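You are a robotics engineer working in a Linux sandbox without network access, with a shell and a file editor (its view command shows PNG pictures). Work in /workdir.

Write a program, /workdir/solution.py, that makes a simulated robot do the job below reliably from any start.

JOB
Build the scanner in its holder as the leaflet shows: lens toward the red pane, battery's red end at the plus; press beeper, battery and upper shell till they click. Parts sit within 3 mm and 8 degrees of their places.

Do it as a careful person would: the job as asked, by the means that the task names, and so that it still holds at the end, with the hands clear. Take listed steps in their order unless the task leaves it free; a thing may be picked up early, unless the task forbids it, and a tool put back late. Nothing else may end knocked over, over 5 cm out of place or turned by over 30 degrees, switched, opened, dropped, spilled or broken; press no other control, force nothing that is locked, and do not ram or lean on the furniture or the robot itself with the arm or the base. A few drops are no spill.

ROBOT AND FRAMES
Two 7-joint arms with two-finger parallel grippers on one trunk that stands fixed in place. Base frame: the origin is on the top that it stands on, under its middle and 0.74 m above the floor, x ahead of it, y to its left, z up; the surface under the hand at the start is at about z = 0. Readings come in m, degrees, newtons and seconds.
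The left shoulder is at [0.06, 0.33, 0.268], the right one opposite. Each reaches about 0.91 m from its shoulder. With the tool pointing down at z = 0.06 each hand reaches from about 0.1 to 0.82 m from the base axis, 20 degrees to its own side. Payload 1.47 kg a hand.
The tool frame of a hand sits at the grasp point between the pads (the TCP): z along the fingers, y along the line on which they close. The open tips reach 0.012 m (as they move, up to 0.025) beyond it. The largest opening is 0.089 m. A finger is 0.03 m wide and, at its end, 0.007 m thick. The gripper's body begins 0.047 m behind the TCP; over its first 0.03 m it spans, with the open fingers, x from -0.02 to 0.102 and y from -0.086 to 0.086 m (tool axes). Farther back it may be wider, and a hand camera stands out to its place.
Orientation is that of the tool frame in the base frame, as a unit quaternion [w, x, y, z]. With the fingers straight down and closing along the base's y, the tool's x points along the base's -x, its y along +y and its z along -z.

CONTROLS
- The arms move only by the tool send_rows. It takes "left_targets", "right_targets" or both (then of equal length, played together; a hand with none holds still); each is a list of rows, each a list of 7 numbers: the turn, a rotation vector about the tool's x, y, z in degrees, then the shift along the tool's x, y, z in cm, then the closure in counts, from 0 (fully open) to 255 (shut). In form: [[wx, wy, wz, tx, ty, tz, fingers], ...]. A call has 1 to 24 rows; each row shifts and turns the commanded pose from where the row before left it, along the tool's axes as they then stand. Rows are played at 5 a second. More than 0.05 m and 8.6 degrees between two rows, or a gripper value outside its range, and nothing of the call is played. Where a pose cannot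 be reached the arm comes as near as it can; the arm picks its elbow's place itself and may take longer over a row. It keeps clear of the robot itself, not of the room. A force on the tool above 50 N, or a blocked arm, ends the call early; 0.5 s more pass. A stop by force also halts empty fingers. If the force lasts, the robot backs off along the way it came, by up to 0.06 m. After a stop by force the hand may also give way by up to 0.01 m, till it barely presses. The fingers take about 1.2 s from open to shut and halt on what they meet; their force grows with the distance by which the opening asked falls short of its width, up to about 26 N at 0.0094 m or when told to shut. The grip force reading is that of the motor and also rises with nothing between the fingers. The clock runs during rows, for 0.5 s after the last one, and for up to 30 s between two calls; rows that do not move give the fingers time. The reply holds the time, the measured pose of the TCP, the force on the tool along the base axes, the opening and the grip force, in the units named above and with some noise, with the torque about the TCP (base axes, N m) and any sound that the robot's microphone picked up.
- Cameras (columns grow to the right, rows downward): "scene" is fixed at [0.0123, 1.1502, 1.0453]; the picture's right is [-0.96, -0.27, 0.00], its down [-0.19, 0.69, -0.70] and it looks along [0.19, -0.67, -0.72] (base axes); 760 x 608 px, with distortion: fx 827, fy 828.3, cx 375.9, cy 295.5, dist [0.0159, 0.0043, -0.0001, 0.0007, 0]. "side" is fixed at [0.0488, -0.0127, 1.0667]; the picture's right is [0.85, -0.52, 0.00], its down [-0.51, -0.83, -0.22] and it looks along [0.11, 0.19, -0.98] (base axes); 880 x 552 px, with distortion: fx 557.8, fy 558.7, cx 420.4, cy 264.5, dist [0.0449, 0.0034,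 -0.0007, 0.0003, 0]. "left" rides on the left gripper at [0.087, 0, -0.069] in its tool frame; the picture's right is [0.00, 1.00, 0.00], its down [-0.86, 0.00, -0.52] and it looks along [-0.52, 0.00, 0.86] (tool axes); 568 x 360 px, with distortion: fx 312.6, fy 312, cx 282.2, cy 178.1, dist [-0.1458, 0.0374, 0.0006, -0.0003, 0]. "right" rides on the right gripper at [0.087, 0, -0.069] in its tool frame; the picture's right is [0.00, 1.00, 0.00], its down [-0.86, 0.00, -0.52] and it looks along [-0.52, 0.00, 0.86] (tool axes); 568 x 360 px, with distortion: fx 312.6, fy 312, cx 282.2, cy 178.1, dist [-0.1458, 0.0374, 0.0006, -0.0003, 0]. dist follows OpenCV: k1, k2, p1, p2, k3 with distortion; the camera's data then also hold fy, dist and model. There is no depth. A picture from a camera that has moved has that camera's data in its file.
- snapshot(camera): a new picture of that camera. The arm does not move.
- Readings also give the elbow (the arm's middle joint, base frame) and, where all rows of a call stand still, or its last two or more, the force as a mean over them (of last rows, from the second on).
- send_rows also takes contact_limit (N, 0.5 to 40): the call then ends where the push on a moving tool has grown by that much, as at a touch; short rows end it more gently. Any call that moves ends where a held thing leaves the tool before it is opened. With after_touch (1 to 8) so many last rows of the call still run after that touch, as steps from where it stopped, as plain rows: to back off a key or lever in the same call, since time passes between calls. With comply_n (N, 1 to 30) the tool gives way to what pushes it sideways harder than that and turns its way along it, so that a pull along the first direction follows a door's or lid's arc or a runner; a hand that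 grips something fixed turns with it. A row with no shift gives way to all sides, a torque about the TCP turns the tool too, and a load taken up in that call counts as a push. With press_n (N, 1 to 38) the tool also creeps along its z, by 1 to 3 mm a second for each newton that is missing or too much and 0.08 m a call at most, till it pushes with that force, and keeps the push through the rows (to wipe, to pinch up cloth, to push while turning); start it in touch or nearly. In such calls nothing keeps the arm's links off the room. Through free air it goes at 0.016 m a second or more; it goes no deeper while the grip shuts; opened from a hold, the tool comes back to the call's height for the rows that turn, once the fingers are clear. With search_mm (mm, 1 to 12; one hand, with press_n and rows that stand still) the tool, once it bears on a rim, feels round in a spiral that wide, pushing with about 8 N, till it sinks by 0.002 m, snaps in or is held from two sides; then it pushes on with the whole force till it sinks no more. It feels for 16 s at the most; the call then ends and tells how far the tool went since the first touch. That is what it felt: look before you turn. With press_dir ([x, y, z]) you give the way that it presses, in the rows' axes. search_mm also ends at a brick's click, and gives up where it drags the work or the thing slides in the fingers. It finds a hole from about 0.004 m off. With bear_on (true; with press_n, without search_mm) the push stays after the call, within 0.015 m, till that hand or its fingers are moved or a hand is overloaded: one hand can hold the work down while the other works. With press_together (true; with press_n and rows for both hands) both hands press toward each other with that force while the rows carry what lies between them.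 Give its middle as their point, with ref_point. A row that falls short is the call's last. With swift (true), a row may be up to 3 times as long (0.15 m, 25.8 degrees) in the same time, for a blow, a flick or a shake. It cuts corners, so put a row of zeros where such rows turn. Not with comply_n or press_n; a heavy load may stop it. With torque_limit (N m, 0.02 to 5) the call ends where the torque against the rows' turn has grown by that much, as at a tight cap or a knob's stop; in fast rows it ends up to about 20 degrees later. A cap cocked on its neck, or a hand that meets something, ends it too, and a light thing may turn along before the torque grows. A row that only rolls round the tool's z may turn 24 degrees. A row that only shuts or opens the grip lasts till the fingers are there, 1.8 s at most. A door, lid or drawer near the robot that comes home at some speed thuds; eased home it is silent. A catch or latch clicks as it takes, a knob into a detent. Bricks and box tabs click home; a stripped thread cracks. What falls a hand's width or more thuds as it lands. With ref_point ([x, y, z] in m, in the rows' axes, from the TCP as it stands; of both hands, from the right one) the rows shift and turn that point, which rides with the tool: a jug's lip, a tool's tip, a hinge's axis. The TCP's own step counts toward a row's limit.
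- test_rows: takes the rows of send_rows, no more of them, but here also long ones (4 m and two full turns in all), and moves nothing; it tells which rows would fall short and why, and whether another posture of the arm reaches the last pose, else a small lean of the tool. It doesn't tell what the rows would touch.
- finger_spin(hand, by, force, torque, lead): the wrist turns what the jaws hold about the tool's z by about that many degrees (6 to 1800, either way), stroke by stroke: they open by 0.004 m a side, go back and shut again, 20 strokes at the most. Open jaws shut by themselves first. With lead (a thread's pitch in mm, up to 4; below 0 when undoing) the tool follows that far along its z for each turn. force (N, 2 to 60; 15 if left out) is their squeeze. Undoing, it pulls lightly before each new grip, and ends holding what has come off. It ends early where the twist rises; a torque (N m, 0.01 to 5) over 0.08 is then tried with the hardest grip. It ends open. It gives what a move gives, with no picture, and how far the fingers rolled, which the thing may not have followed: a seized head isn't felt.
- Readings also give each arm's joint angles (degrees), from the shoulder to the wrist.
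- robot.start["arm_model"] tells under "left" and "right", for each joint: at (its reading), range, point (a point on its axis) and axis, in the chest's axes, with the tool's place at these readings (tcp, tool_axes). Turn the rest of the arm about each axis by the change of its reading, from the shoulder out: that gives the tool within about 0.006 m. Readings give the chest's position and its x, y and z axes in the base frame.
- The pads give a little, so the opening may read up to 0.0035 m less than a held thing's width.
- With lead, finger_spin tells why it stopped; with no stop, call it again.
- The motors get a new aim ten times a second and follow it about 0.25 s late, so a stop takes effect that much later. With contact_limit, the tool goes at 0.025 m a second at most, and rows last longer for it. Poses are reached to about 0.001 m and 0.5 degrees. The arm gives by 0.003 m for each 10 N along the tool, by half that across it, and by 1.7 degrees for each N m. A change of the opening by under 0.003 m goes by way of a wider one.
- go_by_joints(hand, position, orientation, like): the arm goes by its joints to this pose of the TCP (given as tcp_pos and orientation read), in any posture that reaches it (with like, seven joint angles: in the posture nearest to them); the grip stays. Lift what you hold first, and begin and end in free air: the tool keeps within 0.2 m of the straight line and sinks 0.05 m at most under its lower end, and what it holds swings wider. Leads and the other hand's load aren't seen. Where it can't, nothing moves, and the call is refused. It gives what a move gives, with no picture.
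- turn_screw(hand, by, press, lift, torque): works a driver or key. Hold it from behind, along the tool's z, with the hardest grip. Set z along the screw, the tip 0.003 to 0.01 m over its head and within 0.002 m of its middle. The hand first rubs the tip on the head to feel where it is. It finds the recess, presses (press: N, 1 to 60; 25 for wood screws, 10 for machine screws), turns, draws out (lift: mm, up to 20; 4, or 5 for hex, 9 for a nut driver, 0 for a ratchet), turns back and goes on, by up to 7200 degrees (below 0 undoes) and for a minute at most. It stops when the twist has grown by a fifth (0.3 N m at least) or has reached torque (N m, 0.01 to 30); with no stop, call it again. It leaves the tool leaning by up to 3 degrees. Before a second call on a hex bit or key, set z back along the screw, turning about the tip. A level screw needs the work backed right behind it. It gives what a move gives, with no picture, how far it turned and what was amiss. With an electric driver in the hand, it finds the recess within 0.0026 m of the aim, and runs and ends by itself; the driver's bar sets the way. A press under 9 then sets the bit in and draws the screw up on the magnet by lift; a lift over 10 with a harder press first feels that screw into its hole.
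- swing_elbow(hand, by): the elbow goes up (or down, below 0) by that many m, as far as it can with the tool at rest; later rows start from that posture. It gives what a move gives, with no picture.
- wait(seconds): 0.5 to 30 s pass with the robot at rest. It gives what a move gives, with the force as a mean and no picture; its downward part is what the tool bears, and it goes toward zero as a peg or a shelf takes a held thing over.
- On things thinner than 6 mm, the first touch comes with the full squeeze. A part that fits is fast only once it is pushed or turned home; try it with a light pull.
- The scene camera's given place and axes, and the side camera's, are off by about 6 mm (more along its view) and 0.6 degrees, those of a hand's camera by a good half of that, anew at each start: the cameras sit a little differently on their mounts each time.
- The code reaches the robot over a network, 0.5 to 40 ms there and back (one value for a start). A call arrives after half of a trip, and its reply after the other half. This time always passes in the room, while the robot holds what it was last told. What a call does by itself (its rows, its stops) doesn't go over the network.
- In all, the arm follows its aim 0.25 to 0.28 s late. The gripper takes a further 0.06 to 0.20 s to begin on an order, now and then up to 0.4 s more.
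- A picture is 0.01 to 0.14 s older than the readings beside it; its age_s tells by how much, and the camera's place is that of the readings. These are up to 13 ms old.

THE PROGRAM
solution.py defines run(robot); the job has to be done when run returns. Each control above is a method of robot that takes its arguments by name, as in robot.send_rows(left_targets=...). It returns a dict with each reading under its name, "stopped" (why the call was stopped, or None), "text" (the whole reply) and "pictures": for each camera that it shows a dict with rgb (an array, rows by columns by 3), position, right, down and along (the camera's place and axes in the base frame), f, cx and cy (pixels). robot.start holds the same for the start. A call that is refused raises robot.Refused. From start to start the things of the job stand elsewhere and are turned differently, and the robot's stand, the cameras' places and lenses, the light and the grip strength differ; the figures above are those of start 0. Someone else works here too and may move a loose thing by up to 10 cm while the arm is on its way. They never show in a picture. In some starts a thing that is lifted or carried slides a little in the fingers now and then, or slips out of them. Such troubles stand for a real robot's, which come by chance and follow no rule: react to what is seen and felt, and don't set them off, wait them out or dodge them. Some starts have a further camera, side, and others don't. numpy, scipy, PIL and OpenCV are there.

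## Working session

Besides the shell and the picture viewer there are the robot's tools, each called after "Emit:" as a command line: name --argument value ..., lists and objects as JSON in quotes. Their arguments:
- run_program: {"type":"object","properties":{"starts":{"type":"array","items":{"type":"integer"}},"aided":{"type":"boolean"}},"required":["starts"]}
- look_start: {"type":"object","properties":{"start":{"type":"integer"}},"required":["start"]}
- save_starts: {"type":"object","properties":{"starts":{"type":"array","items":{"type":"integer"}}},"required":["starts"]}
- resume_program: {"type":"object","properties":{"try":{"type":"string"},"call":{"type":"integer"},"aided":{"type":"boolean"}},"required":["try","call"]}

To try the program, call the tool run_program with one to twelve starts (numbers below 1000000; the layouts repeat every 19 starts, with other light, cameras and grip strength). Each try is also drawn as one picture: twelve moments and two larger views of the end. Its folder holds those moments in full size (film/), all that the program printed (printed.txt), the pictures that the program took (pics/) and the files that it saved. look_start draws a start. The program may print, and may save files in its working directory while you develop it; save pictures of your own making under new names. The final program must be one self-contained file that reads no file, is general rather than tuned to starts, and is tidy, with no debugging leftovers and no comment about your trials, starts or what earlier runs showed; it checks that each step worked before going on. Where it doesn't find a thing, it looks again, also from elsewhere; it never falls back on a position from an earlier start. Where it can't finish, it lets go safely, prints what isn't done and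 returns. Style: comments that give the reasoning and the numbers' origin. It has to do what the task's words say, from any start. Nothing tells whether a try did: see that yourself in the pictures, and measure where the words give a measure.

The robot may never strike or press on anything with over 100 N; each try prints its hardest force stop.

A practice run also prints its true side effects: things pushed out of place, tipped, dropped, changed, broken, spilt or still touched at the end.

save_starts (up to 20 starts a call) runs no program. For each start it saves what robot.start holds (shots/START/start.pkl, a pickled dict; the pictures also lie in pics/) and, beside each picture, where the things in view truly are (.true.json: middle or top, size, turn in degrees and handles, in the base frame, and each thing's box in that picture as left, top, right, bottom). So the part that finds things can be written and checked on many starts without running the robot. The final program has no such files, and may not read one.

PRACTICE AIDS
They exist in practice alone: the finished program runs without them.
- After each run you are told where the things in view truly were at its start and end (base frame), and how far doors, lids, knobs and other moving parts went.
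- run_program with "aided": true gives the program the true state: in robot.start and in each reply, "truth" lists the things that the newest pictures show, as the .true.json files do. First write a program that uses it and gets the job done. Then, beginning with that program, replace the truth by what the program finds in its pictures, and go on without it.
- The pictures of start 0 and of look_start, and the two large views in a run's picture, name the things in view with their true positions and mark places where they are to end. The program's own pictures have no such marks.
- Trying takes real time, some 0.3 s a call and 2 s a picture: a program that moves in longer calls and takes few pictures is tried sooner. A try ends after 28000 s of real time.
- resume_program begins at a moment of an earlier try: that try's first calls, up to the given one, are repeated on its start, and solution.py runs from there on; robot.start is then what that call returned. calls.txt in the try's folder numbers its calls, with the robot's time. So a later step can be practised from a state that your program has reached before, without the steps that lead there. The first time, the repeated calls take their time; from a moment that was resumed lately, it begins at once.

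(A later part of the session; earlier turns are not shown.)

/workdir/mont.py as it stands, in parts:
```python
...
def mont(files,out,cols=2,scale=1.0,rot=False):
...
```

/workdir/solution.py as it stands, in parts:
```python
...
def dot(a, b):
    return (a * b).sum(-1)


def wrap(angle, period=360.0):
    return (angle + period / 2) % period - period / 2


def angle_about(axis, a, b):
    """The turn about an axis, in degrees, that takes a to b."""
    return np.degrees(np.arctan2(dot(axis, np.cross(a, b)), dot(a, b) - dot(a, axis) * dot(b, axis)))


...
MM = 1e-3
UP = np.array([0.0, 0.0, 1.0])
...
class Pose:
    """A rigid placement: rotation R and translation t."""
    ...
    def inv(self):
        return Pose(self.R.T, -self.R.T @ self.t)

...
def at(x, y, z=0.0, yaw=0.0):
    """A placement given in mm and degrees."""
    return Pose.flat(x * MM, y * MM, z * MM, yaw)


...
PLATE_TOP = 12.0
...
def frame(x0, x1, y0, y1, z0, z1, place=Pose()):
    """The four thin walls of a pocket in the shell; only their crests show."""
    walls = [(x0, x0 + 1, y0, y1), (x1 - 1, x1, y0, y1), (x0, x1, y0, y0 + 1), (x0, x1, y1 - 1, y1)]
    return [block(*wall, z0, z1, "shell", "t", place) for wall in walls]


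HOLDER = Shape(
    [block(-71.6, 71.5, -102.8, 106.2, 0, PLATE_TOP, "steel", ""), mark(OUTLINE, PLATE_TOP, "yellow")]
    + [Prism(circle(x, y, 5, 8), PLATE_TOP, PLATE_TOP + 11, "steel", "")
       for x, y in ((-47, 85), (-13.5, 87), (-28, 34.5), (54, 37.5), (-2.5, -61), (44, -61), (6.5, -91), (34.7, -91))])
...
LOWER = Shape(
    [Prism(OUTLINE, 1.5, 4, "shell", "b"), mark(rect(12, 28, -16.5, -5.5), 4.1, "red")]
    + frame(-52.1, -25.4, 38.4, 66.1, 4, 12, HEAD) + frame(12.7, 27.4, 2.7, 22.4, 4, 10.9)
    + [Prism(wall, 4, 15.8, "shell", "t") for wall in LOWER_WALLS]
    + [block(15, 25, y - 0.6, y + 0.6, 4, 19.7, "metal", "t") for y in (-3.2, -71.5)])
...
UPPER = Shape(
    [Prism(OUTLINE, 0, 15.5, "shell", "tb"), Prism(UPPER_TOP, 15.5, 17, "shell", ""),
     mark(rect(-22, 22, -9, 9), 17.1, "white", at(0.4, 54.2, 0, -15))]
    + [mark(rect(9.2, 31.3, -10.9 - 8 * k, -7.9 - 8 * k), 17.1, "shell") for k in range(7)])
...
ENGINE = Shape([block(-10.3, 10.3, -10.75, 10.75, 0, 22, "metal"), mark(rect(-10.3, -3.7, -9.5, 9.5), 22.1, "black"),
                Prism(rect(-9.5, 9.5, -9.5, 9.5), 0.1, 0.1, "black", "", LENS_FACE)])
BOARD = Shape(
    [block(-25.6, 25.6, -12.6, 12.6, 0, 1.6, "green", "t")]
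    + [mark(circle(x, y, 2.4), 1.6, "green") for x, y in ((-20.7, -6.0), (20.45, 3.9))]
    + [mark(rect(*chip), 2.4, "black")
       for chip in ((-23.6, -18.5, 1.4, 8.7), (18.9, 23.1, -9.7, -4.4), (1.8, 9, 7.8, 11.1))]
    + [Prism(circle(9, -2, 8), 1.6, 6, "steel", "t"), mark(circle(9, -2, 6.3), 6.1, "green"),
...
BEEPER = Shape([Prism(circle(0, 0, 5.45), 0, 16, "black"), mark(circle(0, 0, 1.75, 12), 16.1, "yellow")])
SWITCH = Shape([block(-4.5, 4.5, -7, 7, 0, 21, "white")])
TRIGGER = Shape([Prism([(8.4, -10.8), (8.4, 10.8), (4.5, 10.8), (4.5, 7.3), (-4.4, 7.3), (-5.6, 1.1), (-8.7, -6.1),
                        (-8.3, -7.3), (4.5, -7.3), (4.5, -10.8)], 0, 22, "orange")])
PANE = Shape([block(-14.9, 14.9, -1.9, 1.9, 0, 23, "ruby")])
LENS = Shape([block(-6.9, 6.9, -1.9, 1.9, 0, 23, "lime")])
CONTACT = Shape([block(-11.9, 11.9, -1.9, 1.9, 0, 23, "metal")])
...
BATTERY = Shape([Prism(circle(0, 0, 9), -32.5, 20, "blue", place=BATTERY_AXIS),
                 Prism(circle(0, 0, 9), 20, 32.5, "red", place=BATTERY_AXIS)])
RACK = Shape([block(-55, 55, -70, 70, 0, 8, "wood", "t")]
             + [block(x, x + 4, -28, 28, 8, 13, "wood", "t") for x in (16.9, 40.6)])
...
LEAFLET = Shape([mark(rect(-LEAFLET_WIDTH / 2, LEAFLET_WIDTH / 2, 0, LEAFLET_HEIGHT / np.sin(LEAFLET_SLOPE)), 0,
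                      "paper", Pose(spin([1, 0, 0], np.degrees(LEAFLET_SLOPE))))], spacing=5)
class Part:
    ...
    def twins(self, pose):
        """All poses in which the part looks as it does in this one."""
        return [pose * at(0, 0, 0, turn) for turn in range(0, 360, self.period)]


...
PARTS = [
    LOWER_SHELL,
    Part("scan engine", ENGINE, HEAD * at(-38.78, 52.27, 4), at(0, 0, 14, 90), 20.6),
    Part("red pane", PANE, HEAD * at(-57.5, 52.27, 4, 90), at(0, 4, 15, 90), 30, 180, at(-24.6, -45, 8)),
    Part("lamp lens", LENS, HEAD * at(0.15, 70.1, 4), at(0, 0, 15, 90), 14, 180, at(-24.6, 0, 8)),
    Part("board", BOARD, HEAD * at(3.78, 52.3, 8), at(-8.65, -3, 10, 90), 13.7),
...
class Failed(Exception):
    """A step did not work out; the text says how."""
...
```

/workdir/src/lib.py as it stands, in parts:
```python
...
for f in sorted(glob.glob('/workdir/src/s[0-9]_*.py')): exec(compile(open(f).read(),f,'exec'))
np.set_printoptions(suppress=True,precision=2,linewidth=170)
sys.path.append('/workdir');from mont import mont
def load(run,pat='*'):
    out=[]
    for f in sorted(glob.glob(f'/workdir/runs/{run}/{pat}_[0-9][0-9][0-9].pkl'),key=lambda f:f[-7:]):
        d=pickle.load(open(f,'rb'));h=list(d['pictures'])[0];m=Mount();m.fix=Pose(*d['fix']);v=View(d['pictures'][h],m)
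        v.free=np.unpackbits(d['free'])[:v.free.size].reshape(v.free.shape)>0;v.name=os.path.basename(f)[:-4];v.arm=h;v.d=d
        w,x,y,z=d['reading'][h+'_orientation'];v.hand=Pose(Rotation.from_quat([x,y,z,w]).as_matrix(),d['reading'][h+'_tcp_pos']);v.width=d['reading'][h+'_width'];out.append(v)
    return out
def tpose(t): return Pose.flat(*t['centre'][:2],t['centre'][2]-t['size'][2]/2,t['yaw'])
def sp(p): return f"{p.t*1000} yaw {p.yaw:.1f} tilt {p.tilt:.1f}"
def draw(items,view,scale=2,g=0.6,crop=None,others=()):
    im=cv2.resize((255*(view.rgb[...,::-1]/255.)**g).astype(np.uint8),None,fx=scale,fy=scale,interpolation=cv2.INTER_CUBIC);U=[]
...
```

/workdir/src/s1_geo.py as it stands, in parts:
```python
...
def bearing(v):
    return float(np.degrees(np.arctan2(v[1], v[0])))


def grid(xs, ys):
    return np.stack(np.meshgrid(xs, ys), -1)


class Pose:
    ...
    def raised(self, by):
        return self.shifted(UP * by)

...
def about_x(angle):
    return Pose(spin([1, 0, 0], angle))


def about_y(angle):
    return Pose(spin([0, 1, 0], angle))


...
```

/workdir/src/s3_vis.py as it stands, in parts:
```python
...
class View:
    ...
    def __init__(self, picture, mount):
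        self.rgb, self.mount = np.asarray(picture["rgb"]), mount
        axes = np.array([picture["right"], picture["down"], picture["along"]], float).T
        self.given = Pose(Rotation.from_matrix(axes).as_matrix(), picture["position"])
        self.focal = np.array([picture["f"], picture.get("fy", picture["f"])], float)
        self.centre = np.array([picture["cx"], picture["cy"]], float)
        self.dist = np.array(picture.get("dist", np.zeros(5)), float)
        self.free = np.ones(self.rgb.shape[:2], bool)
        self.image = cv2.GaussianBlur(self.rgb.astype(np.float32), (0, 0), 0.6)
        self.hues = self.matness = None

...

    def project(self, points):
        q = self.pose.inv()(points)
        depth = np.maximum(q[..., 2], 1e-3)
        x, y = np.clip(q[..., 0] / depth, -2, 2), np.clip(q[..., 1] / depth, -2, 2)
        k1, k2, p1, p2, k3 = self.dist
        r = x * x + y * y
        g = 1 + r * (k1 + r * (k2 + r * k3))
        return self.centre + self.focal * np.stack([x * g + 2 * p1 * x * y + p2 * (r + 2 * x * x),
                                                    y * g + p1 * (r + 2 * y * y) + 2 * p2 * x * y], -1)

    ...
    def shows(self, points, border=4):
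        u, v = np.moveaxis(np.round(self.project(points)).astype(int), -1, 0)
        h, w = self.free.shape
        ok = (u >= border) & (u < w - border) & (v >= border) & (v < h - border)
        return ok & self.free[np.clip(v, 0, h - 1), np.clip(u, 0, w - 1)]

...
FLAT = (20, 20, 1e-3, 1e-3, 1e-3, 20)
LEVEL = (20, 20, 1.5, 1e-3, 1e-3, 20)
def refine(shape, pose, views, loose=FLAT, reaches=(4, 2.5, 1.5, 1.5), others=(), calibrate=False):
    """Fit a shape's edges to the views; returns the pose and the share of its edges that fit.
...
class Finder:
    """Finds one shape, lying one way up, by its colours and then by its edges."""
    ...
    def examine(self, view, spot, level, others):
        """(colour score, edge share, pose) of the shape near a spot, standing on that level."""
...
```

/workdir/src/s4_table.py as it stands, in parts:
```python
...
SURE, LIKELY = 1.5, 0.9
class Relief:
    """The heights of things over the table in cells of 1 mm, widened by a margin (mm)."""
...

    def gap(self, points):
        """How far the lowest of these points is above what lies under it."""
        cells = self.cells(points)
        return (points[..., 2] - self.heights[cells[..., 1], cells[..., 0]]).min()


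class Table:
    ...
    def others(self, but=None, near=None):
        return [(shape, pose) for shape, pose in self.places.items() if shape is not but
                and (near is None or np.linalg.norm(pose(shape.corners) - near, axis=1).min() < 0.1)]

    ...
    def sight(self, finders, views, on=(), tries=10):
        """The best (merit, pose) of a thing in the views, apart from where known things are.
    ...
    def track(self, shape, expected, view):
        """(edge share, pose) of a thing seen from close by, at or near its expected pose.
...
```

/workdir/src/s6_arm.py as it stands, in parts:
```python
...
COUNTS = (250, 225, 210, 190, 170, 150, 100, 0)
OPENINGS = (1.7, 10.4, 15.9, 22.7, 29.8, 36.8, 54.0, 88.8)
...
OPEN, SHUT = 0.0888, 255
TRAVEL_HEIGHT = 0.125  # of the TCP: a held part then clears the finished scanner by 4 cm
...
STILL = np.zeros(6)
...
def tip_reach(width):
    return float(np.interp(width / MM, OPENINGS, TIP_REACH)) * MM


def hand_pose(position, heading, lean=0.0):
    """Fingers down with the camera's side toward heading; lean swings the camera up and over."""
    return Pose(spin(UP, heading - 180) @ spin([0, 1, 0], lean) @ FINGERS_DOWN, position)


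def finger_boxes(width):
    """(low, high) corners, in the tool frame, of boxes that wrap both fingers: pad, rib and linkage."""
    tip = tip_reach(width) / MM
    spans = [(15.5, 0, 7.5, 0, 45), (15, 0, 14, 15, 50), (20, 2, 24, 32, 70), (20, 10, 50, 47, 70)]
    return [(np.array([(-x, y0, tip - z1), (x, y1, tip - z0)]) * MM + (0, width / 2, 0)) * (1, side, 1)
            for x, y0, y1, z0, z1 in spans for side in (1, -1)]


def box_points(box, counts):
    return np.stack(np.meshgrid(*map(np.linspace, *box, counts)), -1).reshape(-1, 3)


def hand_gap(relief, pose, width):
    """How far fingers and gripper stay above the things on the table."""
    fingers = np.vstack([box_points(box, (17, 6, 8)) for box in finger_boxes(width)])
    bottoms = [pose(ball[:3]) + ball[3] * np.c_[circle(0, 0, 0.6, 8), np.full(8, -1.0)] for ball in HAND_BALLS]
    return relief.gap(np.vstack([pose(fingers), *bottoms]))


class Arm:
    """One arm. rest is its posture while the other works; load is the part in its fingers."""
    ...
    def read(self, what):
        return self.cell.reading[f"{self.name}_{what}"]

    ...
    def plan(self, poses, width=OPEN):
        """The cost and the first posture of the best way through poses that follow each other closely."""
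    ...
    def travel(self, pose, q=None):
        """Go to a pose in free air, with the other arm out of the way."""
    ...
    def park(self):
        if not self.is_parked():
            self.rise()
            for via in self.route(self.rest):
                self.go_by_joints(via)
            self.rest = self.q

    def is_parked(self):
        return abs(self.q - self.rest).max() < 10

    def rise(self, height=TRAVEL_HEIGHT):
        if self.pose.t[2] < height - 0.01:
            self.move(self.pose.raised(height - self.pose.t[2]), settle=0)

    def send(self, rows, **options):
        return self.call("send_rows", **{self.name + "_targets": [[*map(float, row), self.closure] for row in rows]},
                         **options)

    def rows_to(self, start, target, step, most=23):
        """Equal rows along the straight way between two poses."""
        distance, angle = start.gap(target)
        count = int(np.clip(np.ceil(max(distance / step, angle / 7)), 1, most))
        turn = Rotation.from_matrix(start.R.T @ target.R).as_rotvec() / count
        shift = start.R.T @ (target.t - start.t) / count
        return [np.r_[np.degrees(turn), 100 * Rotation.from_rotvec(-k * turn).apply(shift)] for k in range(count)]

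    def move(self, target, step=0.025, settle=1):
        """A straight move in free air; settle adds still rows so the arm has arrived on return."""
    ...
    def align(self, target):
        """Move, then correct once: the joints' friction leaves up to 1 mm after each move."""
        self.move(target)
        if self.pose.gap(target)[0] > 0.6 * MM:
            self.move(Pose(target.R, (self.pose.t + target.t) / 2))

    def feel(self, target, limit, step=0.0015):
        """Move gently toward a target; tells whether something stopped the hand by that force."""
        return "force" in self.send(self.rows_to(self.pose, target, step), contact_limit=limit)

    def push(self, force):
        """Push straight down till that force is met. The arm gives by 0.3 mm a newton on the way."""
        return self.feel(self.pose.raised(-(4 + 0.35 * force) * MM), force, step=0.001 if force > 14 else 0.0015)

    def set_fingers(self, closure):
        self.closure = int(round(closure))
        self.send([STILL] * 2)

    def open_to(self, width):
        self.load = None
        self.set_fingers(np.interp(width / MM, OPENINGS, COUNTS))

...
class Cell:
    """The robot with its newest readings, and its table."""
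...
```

```bash
cd /workdir/src
sed -i 's/q = q\[(abs(q\[:, 2\]) < 120) \& (abs(q\[:, 5\]) > 10)\]/q = q[(abs(q[:, 2]) < 120) \& (q[:, 5] > 10)]/' s6_arm.py; grep -n "q\[:, 5\]" s6_arm.py
python3 - <<'EOF'
s=open('s3_vis.py').read()
s=s.replace('''    def project(self, points):''','''    def from_hand(self):
        """The same picture with the tool frame in place of the base frame."""
        view = copy.copy(self)
        view.given = self.hand.inv() * self.given
        return view

    def project(self, points):''')
s=s.replace("self.hues = self.matness = None","self.hand = self.hues = self.matness = None")
open('s3_vis.py','w').write(s)
s=open('s4_table.py').read()
s=s.replace('''    def gap(self, points):
''','''    def room(self, points):
        """How far each point is, sideways, from the nearest thing."""
        cells = self.cells(points)
        return cv2.distanceTransform(np.uint8(self.heights == 0), cv2.DIST_L2, 5)[cells[..., 1], cells[..., 0]] * MM

    def gap(self, points):
''')
open('s4_table.py','w').write(s)
EOF
cat > s0_hdr.py <<'EOF'
"""Build the hand scanner in its holder, in the leaflet's order."""
import copy
from collections import namedtuple

import cv2
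import numpy as np
from scipy.spatial.transform import Rotation

EOF
cat > s7_plan.py <<'EOF'


# -------------------------------------------------------------------------------------------------
# Choosing how to take a part

class Grip:
    """A way to hold a part: the tool's pose in the part's frame and the width between the pads."""

    def __init__(self, part, tool, width):
        self.part, self.tool, self.width = part, tool, width
        self.seen = None  # the part's pose in the tool frame as the camera saw it once it was gripped


# One arm's way to a part: its pose, how much wider than it the fingers open, the posture above it.
Reach = namedtuple("Reach", "cost arm grip pose spare q")
# The ways a part can lie: upright, on its four sides and upside down.
RESTS = [Pose(), about_x(90), about_x(-90), about_y(90), about_y(-90), about_x(180)]
# With the fingertips on the table, the camera touches it a little past the first lean and the box
# opposite it past the last. The two differ by 90 degrees, just enough to stand a part up.
LEANS = (0, 15, -15, 30, -35, 45, 55)


def above(pose):
    return pose.raised(TRAVEL_HEIGHT - pose.t[2])


def standing(shape, pose, level=0.0):
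    """The pose moved up or down till the shape stands on that level."""
    return pose.raised(level - pose(shape.corners)[:, 2].min())


def seating_grips(part):
    """The two grips with which a part goes into its seat."""
    return [Grip(part, part.grip * hand_pose(UP * tip_reach(part.width), heading), part.width) for heading in (0, 180)]


def pinch(part, axes, poses):
    """The grip with these tool axes that gives the pads most to hold, while the fingertips stay
    0.8 mm off the floor in each of the part's poses. None if there is none."""
    points, centre = part.points @ axes, part.grip.t @ axes
    floors = [(axes.T @ pose.R[2], (part.corners @ pose.R[2]).min() + 0.8 * MM) for pose in poses]
    best = 3.0, None
    for x, z in centre[::2] + grid(np.arange(-20, 21, 2), np.arange(-12, 15, 1)).reshape(-1, 2) * MM:
        if any(x * up[0] + z * up[2] - 15 * MM * abs(up[0]) + centre[1] * up[1] < floor for up, floor in floors):
            continue
        # Only the middle of a pad's width is counted on, and the linkage begins 30 mm up the finger.
        spanned = points[(abs(points[:, 0] - x) < 17 * MM) & (points[:, 2] < z + 1.5 * MM)]
        held = spanned[(abs(spanned[:, 0] - x) < 14.5 * MM) & (spanned[:, 2] < z)]
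        if len(held) and spanned[:, 2].min() > z - 30 * MM:
            low, high = spanned[:, 1].min(), spanned[:, 1].max()
            touch = min(np.sum(held[:, 1] < low + 0.6 * MM), np.sum(held[:, 1] > high - 0.6 * MM))
            merit = touch - 100 * abs(x - centre[0])
            if merit > best[0] and high - low < 0.06:
                tcp = axes @ (x, (low + high) / 2, z - tip_reach(high - low))
                best = merit, Grip(part, Pose(axes, tcp), high - low)
    return best[1]


class Planner:
    """Plans how one part gets from where it lies to its goal."""

    def __init__(self, cell, part, goal):
        self.arms, self.table, self.part, self.goal = cell.arms, cell.table, part, goal
        self.relief = Relief(self.table.others(part), margin=1)
        self.seats = [seat for grip in seating_grips(part) for arm in self.arms
                      for seat in self.reach(arm, grip, goal, 4 * MM)]

    @staticmethod
    def reach(arm, grip, pose, spare):
        hand = pose * grip.tool
        cost, q = arm.plan([above(hand), hand], grip.width + spare)
        return [] if q is None else [Reach(cost, arm, grip, pose, spare, q)]

    def picks(self, arms, grip, pose):
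        """The ways to come down on the part with this grip, with the fingers clear of its neighbours."""
        found = []
        for twin in self.part.twins(pose) if pose.tilt < 45 else [pose]:
            for spare in (16 * MM, 10 * MM, 5 * MM):
                if all(hand_gap(self.relief, twin * grip.tool, grip.width + s) > -0.3 * MM for s in (0, spare)):
                    found += [pick for arm in arms for pick in self.reach(arm, grip, twin, spare)]
                    break
        return found

    def direct(self, pose):
        """The best (pick, seat) with one arm and one grip, or None."""
        ways = [(pick, seat) for seat in self.seats if pose.tilt < 45
                for pick in self.picks([seat.arm], seat.grip, pose)]
        # Changing arms costs time, and a narrow opening leaves less room for error.
        return min(ways, default=None,
                   key=lambda way: way[0].cost + way[1].cost + 0.3 * way[0].arm.is_parked() - 100 * way[0].spare)

    def free_spots(self, near):
        """Spots on the mat with room round them for the part and the fingers, nearest first."""
        spots = np.dstack([grid(np.arange(0.17, 0.48, 0.03), np.arange(-0.36, 0.58, 0.03)), np.zeros((32, 11))])
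        spots = spots.reshape(-1, 3)
        radius = np.linalg.norm(self.part.corners[:, :2], axis=1).max()
        room = np.minimum(self.relief.room(spots), self.table.distance(spots) - 0.05) - radius
        spots, room = spots[room > 0.02], room[room > 0.02]
        cost = np.linalg.norm(spots - near, axis=1) + 3 * np.maximum(0.05 - room, 0)
        chosen = []
        for spot in spots[np.argsort(cost)]:
            if all(np.linalg.norm(spot - other) > 0.055 for other in chosen):
                chosen.append(spot)
        return chosen[:8]

    def puts(self, arm, grip, rest, near):
        """Ways to set the gripped part down on free spots, lying that way up."""
        for spot in self.free_spots(near):
            found = []
            for yaw in range(0, 360, 30):
                pose = standing(self.part, Pose.flat(*spot, yaw) * rest)
                if hand_gap(self.relief, pose * grip.tool, grip.width + 0.016) > 0:
                    found += self.reach(arm, grip, pose, 0.016)
            yield from sorted(found, key=lambda put: put.cost)[:6]

    def relay(self, pose):
        """A (pick, put) that leaves the part better placed: upright and so that it can be seated, or
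        on its side if it lies upside down."""
        part, middle = self.part, (pose.t + 2 * self.goal.t) / 3
        rests = RESTS[1:5] if pose.tilt > 135 else RESTS[:1]
        flat = next(axis for axis in pose.R.T[::-1] if abs(axis[2]) < 0.5)
        for lean in LEANS:
            picks = []
            for heading in bearing(flat) + np.arange(0, 360, 90):
                axes = pose.R.T @ hand_pose((0, 0, 0), heading, lean).R
                for rest in rests:
                    x, y, z = (rest.R @ axes)[2]
                    if abs(y) < 0.1 and min(LEANS) - 1 < np.degrees(np.arctan2(x, -z)) < max(LEANS) + 1:
                        grip = pinch(part, axes, [pose, rest])
                        picks += [(pick, rest) for pick in (self.picks(self.arms, grip, pose) if grip else [])]
            for pick, rest in sorted(picks, key=lambda way: way[0].cost - 100 * way[0].spare)[:4]:
                for put in self.puts(pick.arm, pick.grip, rest, middle):
                    if put.cost < 4 and (rest.tilt > 45 or self.is_handy(put.pose)):
                        return pick, put
        raise Failed(f"neither arm can take the {part.name} where it lies")

    def is_handy(self, pose):
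        """Whether the part can be seated from there with some reach to spare."""
        way = self.direct(pose)
        return way is not None and way[0].cost < 1.5
EOF
cat > s8_job.py <<'EOF'


# -------------------------------------------------------------------------------------------------
# The job

ATTEMPTS = 8  # for each part
SEATED = 1.3 * MM  # a part whose measured height is within this of its seat's is down
FITS = 0.5  # share of fitting edges: a thing in its right pose gets 0.6 to 0.95, a wrong pose 0.3 or so


class Moved(Failed):
    """A part is not where the plan had it."""


class Job:
    def __init__(self, robot):
        self.cell = Cell(robot)
        self.arms, self.table, self.places = self.cell.arms, self.cell.table, self.cell.table.places
        self.done = []

    # Finding things

    def survey(self):
        """Pictures of the whole table from high above it."""
        views = []
        for stops in (((0.34, 0.45, 0.31, 0),), ((0.46, 0.22, 0.36, 35), (0.33, 0.08, 0.31, 0))):
            for arm in self.arms:
                for x, y, z, lean in stops:
                    arm.travel(hand_pose((x, arm.side * y, z), 0, lean))
                    views.append(arm.look())
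        return views

    def get_bearings(self):
        """Find the leaflet and the holder, calibrate both cameras, then find everything else."""
        for arm in self.arms:
            arm.rise(0.32)  # over the leaflet, wherever it stands
            arm.rest = arm.q
        for arm in self.arms:
            arm.rest = arm.plan([hand_pose((0.26, 0.53 * arm.side, 0.25), 45 * arm.side)])[1]
            arm.park()
        views = self.survey()
        # The leaflet faces the robot, give or take 45 degrees.
        for name, shape, turns in (("leaflet", LEAFLET, (-135, -44)), ("holder", HOLDER, (0, 360))):
            merit, pose = self.table.sight([Finder(shape, turns=turns)], views)
            note(f"   {name} {merit:.2f} {sp(pose)}")
            if merit < LIKELY:
                raise Failed(f"the {name} was not found")
            self.places[shape] = pose
        for arm in self.arms[::-1]:
            self.calibrate(arm)
        self.take_stock(views)

    def calibrate(self, arm):
        """Fit the camera's mount and the holder's pose to views of the holder from all sides."""
        middle, views = self.places[HOLDER]((0.008, 0.005, 0)), []
        outward = bearing(middle - arm.kin.shoulder)
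        for turn, lean in ((-110, 0), (-40, 0), (0, 30), (40, 0), (110, 0)):
            pose = hand_pose(middle + UP * (TRAVEL_HEIGHT + lean * MM / 2), outward + turn, lean) * at(-lean, 0)
            if arm.plan([pose])[1] is not None:
                arm.travel(pose)
                views.append(arm.look())
        holder, share = refine(HOLDER, self.places[HOLDER], views, LEVEL, (16, 12, 8, 5, 3, 2, 1.5, 1.5), calibrate=True)
        note(f"   calibrated {arm.name} {len(views)} {sp(holder)} {share:.2f} {sm(arm.mount)}")
        if share < 0.7 or len(views) < 3:
            raise Failed(f"the {arm.name} camera could not be calibrated on the holder")
        self.places[HOLDER] = holder

    def take_stock(self, views):
        """Note where the loose things are. The plainest come first, so they explain their look-alikes."""
        for shape in (FULL_RACK, UPPER, LOWER, TRIGGER, BOARD, SWITCH, ENGINE, BEEPER):
            merit, pose = self.table.sight([Finder(shape)], views)
            note(f"   stock {getattr(shape, 'name', 'rack'):14} {merit:.2f} {sp(pose)} {versus(shape, pose)}")
            if merit < LIKELY:
                continue
            if shape is FULL_RACK:
                self.places[RACK] = pose
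                self.places.update({part: pose * part.in_rack for part in PARTS if part.in_rack})
            else:
                self.places[shape] = pose

    def search(self, part, around=None):
        """Look for a part: round a spot first, then all over the table; upright first, then fallen."""
        self.places.pop(part, None)
        for look in ([lambda: self.look_round(around)] if around is not None else []) + [self.survey]:
            views = look()
            merit, pose = self.table.sight([Finder(part)], views, on=(HOLDER, RACK))
            note(f"   search {part.name} {merit:.2f} {sp(pose)} {versus(part, pose)}")
            if merit >= LIKELY:
                self.places[part] = pose
                return
        raise Failed(f"the {part.name} was not found")

    def look_round(self, spot):
        """Two pictures, from different sides, that each show 10 cm and more round a spot."""
        arm = min(self.arms, key=lambda a: np.linalg.norm(a.kin.shoulder - spot) + 0.1 * a.is_parked())
        outward, views = bearing(spot - arm.kin.shoulder), []
        for turn in (0, 90, -90, 45, -45, 135, -135, 180):
            pose = hand_pose((*spot[:2], 0.22), outward + turn, 10)
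            if len(views) < 2 and arm.plan([pose])[1] is not None:
                arm.travel(pose)
                views.append(arm.look())
        return views

    # Handling

    def goal(self, part):
        return self.places[HOLDER] * at(0, 0, PLATE_TOP) if part is LOWER else self.places[LOWER] * part.seat

    def confirm(self, pick, expected):
        """Look at the part from the hand above it; returns the picture and the part's pose."""
        part, view = pick.grip.part, pick.arm.look()
        share, pose = self.table.track(part, expected, view)
        note(f"   confirm {share:.2f} {versus(part, pose)}")
        if share < FITS:
            self.search(part, expected.t)
            raise Moved
        pose = min(part.twins(pose), key=lambda twin: twin.gap(expected)[1])
        if part is BEEPER and pose.tilt < 45:
            pose = Pose(expected.R, pose.t)  # it is round, so any heading will do
        self.places[part] = pose
        distance, angle = pose.gap(pick.pose)
        if distance > 8 * MM or angle > 10:
            raise Moved
        return view, pose

    def pick(self, pick):
        """Take a part, looking twice on the way down."""
        arm, grip, part = pick.arm, copy.copy(pick.grip), pick.grip.part
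        arm.travel(above(pick.pose * grip.tool), pick.q)
        first, pose = self.confirm(pick, pick.pose)
        arm.closure = int(np.interp((grip.width + pick.spare) / MM, OPENINGS, COUNTS))
        tips = (pose * grip.tool)(box_points(finger_boxes(grip.width)[0], (2, 2, 2)))[:, 2].min()
        clear = pose(part.corners)[:, 2].max() - tips + 4 * MM
        arm.move((pose * grip.tool).raised(clear + 0.015), settle=3)
        second, pose = self.confirm(pick, pose)
        both = refine(part, pose, [first, second], FLAT, (3, 2, 1.5), self.table.others(part, pose.t))[0]
        pose = Pose(pose.R if part is BEEPER and pose.tilt < 45 else both.R, both.t)
        note(f"   both {versus(part, pose)}")
        target = pose * grip.tool
        arm.align(target.raised(clear))
        if arm.feel(target, 5, step=0.003) and arm.pose.t[2] > target.t[2] + 2 * MM:
            raise Failed(f"the fingers landed on something beside the {part.name}")
        arm.set_fingers(SHUT)
        note(f"   shut {arm.width * 1000:.1f} of {grip.width * 1000:.1f} {(arm.pose.t - target.t) * 1000}")
        if abs(arm.width - grip.width) > 2.5 * MM:
            raise Failed(f"the fingers did not get a proper hold of the {part.name}")
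        # The pads centre and square the part; along and up the pads it stays where it was seen.
        held = grip.tool.inv()
        held.t[::2] = (arm.pose.inv() * pose).t[::2]
        grip.tool, arm.load = held.inv(), grip
        grip.seen, share = refine(part, held, [arm.look().from_hand()], (3, 3, 3, 3, 3, 3), (3, 2, 1.5))
        note(f"   baseline {share:.2f} {sp(held.inv() * grip.seen)}")
        del self.places[part]

    def check_hold(self, arm, view):
        """Follow a part that has slid between the pads, by comparing with its picture at the pick."""
        grip = arm.load
        seen, share = refine(grip.part, grip.seen, [view.from_hand()], (5, 1e-3, 5, 1e-3, 10, 1e-3), (8, 5, 3, 2, 1.5))
        slip = seen.t - grip.seen.t
        note(f"   hold {share:.2f} slip {slip * 1000} turn {angle_about(np.eye(3)[1], grip.seen.R[:, 2], seen.R[:, 2]):.1f} width {arm.width * 1000:.1f} true {true_slip(arm)}")

    def put_down(self, put):
        arm, part = put.arm, put.grip.part
        arm.travel(above(put.pose * put.grip.tool), put.q)
        target = put.pose * arm.load.tool
        arm.move(target.raised(0.015))
        if not arm.feel(target.raised(-0.004), 3):
            raise Failed(f"the {part.name} did not meet the table")
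        self.places[part] = standing(part, Pose(put.pose.R, (arm.pose * arm.load.tool.inv()).t))
        arm.open_to(arm.width + put.spare)
        arm.rise()

    def insert(self, arm, goal):
        """Feel the held part into its seat.

        Camera and arm together are good to about 1 mm, the fits to about half that. So a part that
        lands on a rim is lifted and tried at the likeliest spot that has not failed yet.
        """
        part, tool = arm.load.part, arm.load.tool
        offsets = grid(*[np.arange(-3, 3.01, 0.2)] * 2).reshape(-1, 2) * MM
        belief, bias = np.exp(-0.5 * dot(offsets, offsets) / MM ** 2), np.zeros(2)
        # The fingers land on the shell's rim 4 mm before the battery is down.
        low_enough = 5.5 * MM if part is BATTERY else SEATED

        def off():
            return (goal.inv() * arm.pose * tool.inv()).t

        arm.align(goal.raised(0.015) * tool)
        for probe in range(30):
            aim, now = offsets[belief.argmax()], arm.pose
            top = max(off()[2] + 2.5 * MM, 7.5 * MM) if probe else off()[2]
            over = goal * Pose.flat(*(aim - bias), top, self.cell.random.normal() * 0.2 * (probe > 3)) * tool
            up = now.raised(top - off()[2])
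            arm.send(arm.rows_to(now, up, 0.01) + arm.rows_to(up, over, 0.01) + [STILL]
                     + arm.rows_to(over, over.raised(-top - MM), 0.0015, 20), contact_limit=4)
            landed, heights = off()[:2], [np.inf, off()[2]]
            # Below 8 mm a part is on its lead-in and may be pushed; higher up a push would tilt the lens.
            while low_enough < heights[-1] < min(8 * MM, heights[-2] - 0.35 * MM):
                arm.push(12)
                heights.append(off()[2])
            note(f"   probe {probe} aim {aim * 1000} at {landed * 1000} heights {np.array(heights[1:]) * 1000} clicks {self.cell.clicks}")
            if heights[-1] <= low_enough:
                if part is not BATTERY and len(heights) == 2:
                    arm.push(10)
                    note(f"   home {off() * 1000} clicks {self.cell.clicks}")
                return
            bias += 0.4 * (landed - aim)
            belief *= 1 - 0.8 * np.exp(-0.5 * dot(offsets - landed, offsets - landed) / (0.6 * MM) ** 2)
        raise Failed(f"the {part.name} does not go into its seat")

    def seat(self, seat):
        """Carry the held part over its seat, set it in and let go."""
        arm, part = seat.arm, seat.grip.part
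        arm.travel(above(seat.pose * seat.grip.tool), seat.q)
        arm.move(seat.pose.raised(0.035) * arm.load.tool)
        view = arm.look()
        self.check_hold(arm, view)
        if part is not LOWER:
            self.refit_shell(view, [(part, view.hand * arm.load.tool.inv())])
        self.insert(arm, self.goal(part))
        self.places[part] = self.goal(part)
        arm.open_to(arm.width + 4 * MM)
        arm.move(arm.pose.raised(0.03))

    def refit_shell(self, view, hiding=()):
        """The shell has half a millimetre of play in the holder, so follow it from picture to picture."""
        shell = self.places[LOWER]
        seen, share = refine(LOWER, shell, [view], FLAT, (3, 2, 1.5), self.table.others(LOWER, shell.t) + list(hiding))
        note(f"   shell {share:.2f} {sp(self.goal(LOWER).inv() * seen)}")
        if share >= FITS and seen.gap(shell)[0] < 2 * MM:
            self.places[LOWER] = Pose.flat(*(seen.t + shell.t) / 2, shell.yaw + wrap(seen.yaw - shell.yaw) / 2)

    def press(self, arm, part, clicks):
        """Press a part with the shut fingertips till it has clicked."""
        for spot in part.press:
            if self.cell.clicks > clicks:
                break
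            tip = Pose(arm.pose.R, self.goal(part)(spot) + UP * tip_reach(0))
            arm.closure = COUNTS[0]
            arm.move(tip.raised(0.02), settle=5)
            arm.move(tip.raised(0.008))
            arm.feel(tip.raised(-0.005), 4)
            for force in (10, 16, 24):
                if self.cell.clicks == clicks:
                    arm.push(force)
                    note(f"   press {force} {(arm.pose.t - tip.t) * 1000} clicks {self.cell.clicks}")
            arm.move(tip.raised(0.02))
        if len(part.press) and self.cell.clicks == clicks:
            raise Failed(f"the {part.name} did not click")

    def inspect(self, arm, part):
        """Check by a picture that a part sits as it should."""
        goal = self.goal(part)
        arm.move(arm.pose.raised(0.03))
        view = arm.look()
        seen, share = refine(part, goal, [view], (3, 3, 3, 3, 3, 3), (4, 3, 2, 1.5), self.table.others(part, goal.t))
        note(f"   inspect {share:.2f} {sp(goal.inv() * seen)} true {versus(part, goal)}")
        if part is LOWER:
            self.refit_shell(view)

    def fit(self, part):
        """One attempt to get a part from where it is into its seat."""
        if part not in self.places:
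            self.search(part)
        pose, planner = self.places[part], Planner(self.cell, part, self.goal(part))
        way = planner.direct(pose)
        if way is None:
            pick, put = planner.relay(pose)
            note(f"   relay {pick.arm.name} {pick.cost:.1f} {sp(pick.pose * pick.grip.tool)} -> {put.cost:.1f} {sp(put.pose)}")
            self.pick(pick)
            self.put_down(put)
            raise Moved
        pick, seat = way
        note(f"   direct {pick.arm.name} {pick.cost:.1f} {seat.cost:.1f} spare {pick.spare}")
        self.pick(pick)
        clicks = self.cell.clicks
        self.seat(seat)
        self.press(seat.arm, part, clicks)
        self.inspect(seat.arm, part)

    def recover(self):
        """Free the hands after a step that went wrong."""
        for arm in self.arms:
            if arm.load:
                raise Failed("holding")
            if not arm.is_parked() and arm.pose.t[2] < TRAVEL_HEIGHT - 0.01:
                arm.open_to(arm.width + 6 * MM)
                arm.rise()

    def build_in(self, part):
        for _ in range(ATTEMPTS):
            try:
                self.fit(part)
                return self.done.append(part)
            except Moved:
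                note("   moved")
            except (Failed, self.cell.robot.Refused) as trouble:
                print(f"Trying again: {trouble}.")
                self.recover()
        raise Failed(f"the {part.name} could not be fitted")

    def build(self):
        self.get_bearings()
        for part in PARTS:
            self.build_in(part)
        for arm in self.arms:
            arm.park()


def run(robot):
    Job(robot).build()
EOF
cat > devhooks.py <<'EOF'


# ---- development hooks ----
import pickle, time, os
np.set_printoptions(suppress=True, precision=2, linewidth=200)
TRUTH, N, CUR = {}, [0, 0], ["start"]
NAMES = {LOWER: 'lower scanner shell', ENGINE: 'scan engine', PANE: 'red scanner pane', LENS: 'green lamp lens', BOARD: 'green circuit board', BEEPER: 'black beeper', SWITCH: 'white trigger switch', TRIGGER: 'orange trigger', BATTERY: 'blue battery', CONTACT: 'charging contact plate', UPPER: 'upper scanner shell', RACK: 'small parts rack', FULL_RACK: 'small parts rack'}
KEYS = dict({p.name: p for p in PARTS}, holder=HOLDER, rack=RACK, leaflet=LEAFLET)
def note(*a): print(*a)
def sp(p): return "none" if p is None else f"{p.t*1000} yaw {p.yaw:.1f} tilt {p.tilt:.1f}"
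def sm(m): return f"mount {m.fix.t*1000} {Rotation.from_matrix(m.fix.R).as_rotvec(degrees=True)}"
def middle_of(shape): return (shape.corners.min(0) + shape.corners.max(0)) / 2
def versus(shape, pose):
    t = TRUTH.get(NAMES.get(shape))
    if t is None or pose is None: return ""
    per = getattr(shape, 'period', 360)
    return f"<err {(pose(middle_of(shape)) - t['centre'])*1000} yaw {(pose.yaw - t['yaw'] + per/2) % per - per/2:.1f} tilt {t['tilt']}>"
def true_slip(arm):
    t = TRUTH.get(NAMES[arm.load.part])
    if t is None: return ""
    return f"{(arm.pose.inv()(t['centre']) - arm.load.tool.inv()(middle_of(arm.load.part)))*1000} tilt {t['tilt']}"
def install():
    _call, _look, _build_in = Cell.call, Arm.look, Job.build_in
    def call(self, control, **k):
        r = _call(self, control, **k); N[0] += 1
        for t in r.get('truth', []) or []: TRUTH[t['name']] = t
        ex = [l for l in r['text'].split('\n') if not l.startswith(('left', 'right', 'clock', 'chest')) and control in ('send_rows', 'wait') and 'stopped in' not in l] + [l for l in r['text'].split('\n') if 'heard' in l and control == 'go_by_joints']
        if (r['stopped'] and 'as much as was asked' not in r['stopped']) or ex: print('      call', N[0], control, (r['stopped'] or '')[:110], ex)
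        return r
    def look(self):
        v = _look(self); N[1] += 1
        pickle.dump(dict(pictures={self.name: self.cell.reading['pictures'][self.name]}, reading={k: x for k, x in self.cell.reading.items() if k not in ('pictures', 'truth', 'arm_model')}, truth=dict(TRUTH), fix=(self.mount.fix.R, self.mount.fix.t), free=np.packbits(v.free), places=places_of(self.cell), load=self.load and (self.load.part.name, self.load.tool.R, self.load.tool.t), caller=__import__('sys')._getframe(1).f_code.co_name), open(f'{CUR[0].replace(" ", "")}_{N[1]:03d}.pkl', 'wb'))
        note(f"      pic {N[1]} call {N[0]}")
        return v
    def build_in(self, part):
        CUR[0] = part.name; print('=====', part.name, 'call', N[0], 'clock', self.cell.reading['clock'], 'cpu', round(time.process_time()))
        pickle.dump(dict(places=places_of(self.cell), fix=[(a.mount.fix.R, a.mount.fix.t) for a in self.arms], rest=[a.rest for a in self.arms], closure=[a.closure for a in self.arms], truth=TRUTH, first=FIRST[0], done=[p.name for p in self.done], N=N), open(f'state{N[0]}.pk', 'wb'))
        return _build_in(self, part)
    Cell.call, Arm.look, Job.build_in = call, look, build_in
def places_of(cell): return {n: (cell.table.places[s].R, cell.table.places[s].t) for n, s in KEYS.items() if s in cell.table.places}
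FIRST, RESUME, _run = [None], None, run
def restore(robot, path):
    S = pickle.load(open(path, 'rb')); FIRST[0] = robot.start = S['first']; job = Job(robot); N[:] = S['N']; TRUTH.update(S['truth'])
    job.cell.call('wait', seconds=0.5); job.places.update({KEYS[n]: Pose(*p) for n, p in S['places'].items()}); job.done += [KEYS[n] for n in S['done']]
    for a, f, r, c in zip(job.arms, S['fix'], S['rest'], S['closure']): a.mount.fix = Pose(*f); a.rest = r; a.closure = c
    return job
def run(robot):
    install()
    if RESUME:
        job = restore(robot, RESUME)
        for part in PARTS[len(job.done):]: job.build_in(part)
        for arm in job.arms: arm.park()
        return
    FIRST[0] = {k: v for k, v in robot.start.items() if k != 'pictures'}; FIRST[0]['pictures'] = {k: robot.start['pictures'][k] for k in ('left', 'right')}
    for t in robot.start.get('truth', []): TRUTH[t['name']] = t
    _run(robot)
    print('END clock', 'cpu', round(time.process_time()))
EOF
cat > mk.sh <<'EOF'
#!/bin/bash
# mk.sh dev [extra files] | final
cd /workdir/src
if [ "$1" = final ]; then cat s[0-9]_*.py | grep -v '^ *note(' > ../solution.py; else shift; cat s[0-9]_*.py devhooks.py "$@" > ../solution.py; fi
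python3 -c "import ast;ast.parse(open('../solution.py').read())" && wc -l ../solution.py
EOF
chmod +x mk.sh
python3 - <<'EOF'
s=open('lib.py').read()
s=s.replace("np.set_printoptions","exec(compile(open('/workdir/src/devhooks.py').read(),'devhooks','exec'))\nnp.set_printoptions").replace('''def sp(p): return f"{p.t*1000} yaw {p.yaw:.1f} tilt {p.tilt:.1f}"\n''','')
open('lib.py','w').write(s)
EOF
cat > t1.py <<'EOF'
from lib import *
class R:
    def __init__(s,n): s.start=pickle.load(open(f'/workdir/shots/{n}/start.pkl','rb'))
for run in sys.argv[1:]:
    V=load(run,'survey');TRUTH.clear();TRUTH.update(V[-1].d['truth']);print(run);t0=time.time()
    job=Job(R(int(run.split('start')[1])%19))
    for name, shape, turns in (("leaflet", LEAFLET, (-135, -44)), ("holder", HOLDER, (0, 360))):
        merit, pose = job.table.sight([Finder(shape, turns=turns)], V);job.places[shape]=pose;print('  ',name,round(merit,2),sp(pose))
    job.take_stock(V);print(round(time.time()-t0),'s')
EOF
python3 t1.py 019_start19 019_start20 019_start21
```

```text
135:        cost += 6 * np.clip(1 - abs(q[:, 5]) / 28, 0, 1) ** 2 + 3 * np.clip(1 - q[:, 3] / 45, 0, 1) ** 2
141:        q = q[(abs(q[:, 2]) < 120) & (q[:, 5] > 10)]
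019_start19
   leaflet 1.31 [463.35 207.89   0.  ] yaw -85.1 tilt 0.0
   holder 1.76 [306.69 253.5    0.  ] yaw -90.4 tilt 0.0
   stock rack           1.60 [302.03  88.1   -0.  ] yaw -84.8 tilt 0.0 <err [1.03 3.1  7.5 ] yaw 0.2 tilt 0>
   stock upper shell    1.60 [435.85 566.54   0.  ] yaw -121.9 tilt 0.0 <err [-1.    5.68 -0.45] yaw 0.1 tilt 0>
   stock lower shell    1.61 [179.73 476.79  -0.  ] yaw -6.3 tilt 0.0 <err [ 0.54  2.86 -0.  ] yaw -0.3 tilt 0>
   stock trigger        1.78 [407.98 -80.63  -0.  ] yaw 68.1 tilt 0.0 <err [-1.07  0.23 -0.  ] yaw 0.1 tilt 0>
   stock circuit board  0.73 [ 405.36 -190.37   -0.  ] yaw 40.8 tilt 0.0 <err [  75.36 -144.37   -0.5 ] yaw -26.2 tilt 0>
   stock trigger switch 1.38 [188.94 -68.77  -0.  ] yaw 99.0 tilt 0.0 <err [ 0.94  2.23 -0.5 ] yaw 2.0 tilt 0>
   stock scan engine    1.21 [ 401.76 -185.83   -0.  ] yaw -59.6 tilt 0.0 <err [-1.26  0.21  0.05] yaw 4.4 tilt 0>
   stock beeper         1.49 [511.99 -30.65  -0.  ] yaw -7.9 tilt 0.0 <err [-1.01  1.35  0.05] yaw -5.9 tilt 0>
6 s
019_start20
   leaflet 1.68 [475.34   0.91   0.  ] yaw -76.7 tilt 0.0
   holder 1.68 [309.05  49.35  -0.  ] yaw -90.1 tilt 0.0
   stock rack           1.55 [ 269.8 -162.5   -0. ] yaw -106.3 tilt 0.0 <err [4.8 1.5 7.5] yaw -0.3 tilt 0>
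   stock upper shell    1.69 [298.71 481.28   0.  ] yaw -151.3 tilt 0.0 <err [ 6.91  1.33 -0.45] yaw -0.3 tilt 0>
   stock lower shell    1.49 [199.31 179.72  -0.  ] yaw -99.0 tilt 0.0 <err [ 4.39 -2.09 -0.  ] yaw -0.0 tilt 0>
   stock trigger        1.73 [ 231.51 -283.18   -0.  ] yaw -142.9 tilt 0.0 <err [ 5.63  1.91 -0.  ] yaw 2.1 tilt 0>
   stock circuit board  0.80 [-42.21 339.93  -0.  ] yaw 128.2 tilt 0.0 <err [-369.21  394.93   -0.5 ] yaw -32.8 tilt 0>
   stock trigger switch 1.38 [ 339.48 -277.21   -0.  ] yaw 7.2 tilt 0.0 <err [ 4.48  1.79 -0.5 ] yaw -1.8 tilt 0>
   stock scan engine    1.22 [ 158.77 -250.27   -0.  ] yaw 156.4 tilt 0.0 <err [5.82 1.71 0.05] yaw -0.6 tilt 0>
   stock beeper         1.46 [181.04  46.04  -0.  ] yaw -7.4 tilt 0.0 <err [ 6.04 -0.96  0.05] yaw -14.4 tilt 0>
7 s
019_start21
   leaflet 1.34 [759.15 -62.68   0.  ] yaw -90.1 tilt 0.0
   holder 1.72 [304.71  51.86  -0.  ] yaw -90.3 tilt 0.0
   stock rack           1.66 [ 184.2  -160.73    0.  ] yaw -87.9 tilt 0.0 <err [ 0.2  -1.73  7.5 ] yaw 0.1 tilt 0>
   stock upper shell    1.68 [302.51 494.44  -0.  ] yaw -108.8 tilt 0.0 <err [ 0.63  1.61 -0.45] yaw 0.2 tilt 0>
   stock lower shell    1.54 [266.05 286.11  -0.  ] yaw -97.6 tilt 0.0 <err [ 0.12  0.3  -0.  ] yaw -0.6 tilt 0>
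   stock trigger        1.75 [360.64 192.51  -0.  ] yaw -61.0 tilt 0.0 <err [ 0.57  2.64 -0.  ] yaw -1.0 tilt 0>
   stock circuit board  1.25 [ 460.71 -235.53    0.  ] yaw 52.5 tilt 0.0 <err [-0.29  5.47 -0.5 ] yaw 0.5 tilt 0>
   stock trigger switch 1.42 [257.15 -51.71  -0.  ] yaw 56.3 tilt 0.0 <err [ 0.15  2.29 -0.5 ] yaw -3.7 tilt 0>
   stock scan engine    1.22 [ 179.06 -260.13   -0.  ] yaw 40.9 tilt 0.0 <err [-0.98  2.83  0.05] yaw 0.9 tilt 0>
   stock beeper         1.52 [ 342.21 -235.66   -0.  ] yaw 5.0 tilt 0.0 <err [-0.79  3.34  0.05] yaw -7.0 tilt 0>
6 s
```

```bash
cd /workdir/src
cat > t4.py <<'EOF'
from lib import *
class R:
    def __init__(s,n): s.start=pickle.load(open(f'/workdir/shots/{n}/start.pkl','rb'))
ims=[]
for run in sys.argv[1:]:
    V=load(run,'survey');T=V[-1].d['truth'];tp=tpose(T['green circuit board']);F=Finder(BOARD);print(run)
    for k,v in enumerate(V):
        P,pk=F.spots(v,TABLE);d=np.linalg.norm(P[:,:2]-tp.t[:2],axis=1)
        if v.shows(tp.t[None])[0]:
            print('  ',k,len(P),np.sort(pk)[::-1][:6],'true',pk[d<.03],d[d<.03]*1000,[f"{s:.2f}/{e:.2f}" for s,e,p in [F.examine(v,tp.t[:2],0,())]])
            ims.append(draw([(BOARD,tp)],v,3,.7,(70,70))*0+cv2.resize(cv2.getRectSubPix(v.rgb[...,::-1].copy(),(70,70),tuple(map(float,v.project(tp.t)))),(210,210),interpolation=cv2.INTER_CUBIC))
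mont(ims,'/tmp/a.png',6)
EOF
python3 t4.py 019_start19 019_start20 019_start21 019_start22 019_start23
```

```text
019_start19
   3 27 [0.34 0.34 0.34 0.33 0.33 0.33] true [0.23] [7.21] ['0.23/0.74']
   5 26 [0.36 0.36 0.35 0.35 0.35 0.34] true [0.26] [11.48] ['0.02/0.00']
019_start20
   3 29 [0.36 0.36 0.34 0.34 0.34 0.33] true [0.21] [13.79] ['0.33/0.76']
   4 16 [0.32 0.25 0.24 0.23 0.22 0.2 ] true [0.22] [11.28] ['0.31/0.75']
   5 24 [0.36 0.34 0.34 0.34 0.33 0.33] true [0.18] [5.11] ['0.01/0.00']
019_start21
   2 21 [0.31 0.29 0.28 0.28 0.25 0.24] true [0.28] [13.29] ['0.41/0.84']
   4 14 [0.32 0.27 0.25 0.24 0.22 0.16] true [0.22] [4.78] ['0.34/0.78']
019_start22
   1 11 [0.39 0.34 0.32 0.3  0.29 0.27] true [0.29] [3.81] ['0.39/0.74']
   5 24 [0.38 0.35 0.34 0.33 0.33 0.33] true [0.33] [10.85] ['0.46/0.79']
019_start23
   1 10 [0.35 0.33 0.32 0.29 0.26 0.24] true [0.35] [10.85] ['0.47/0.78']
   3 27 [0.35 0.35 0.33 0.33 0.31 0.31] true [0.35] [2.79] ['0.47/0.76']
   4 19 [0.35 0.34 0.32 0.28 0.27 0.24] true [0.23] [6.93] ['0.24/0.74']
   5 28 [0.34 0.34 0.33 0.33 0.33 0.32] true [0.31] [2.78] ['0.37/0.78']
```

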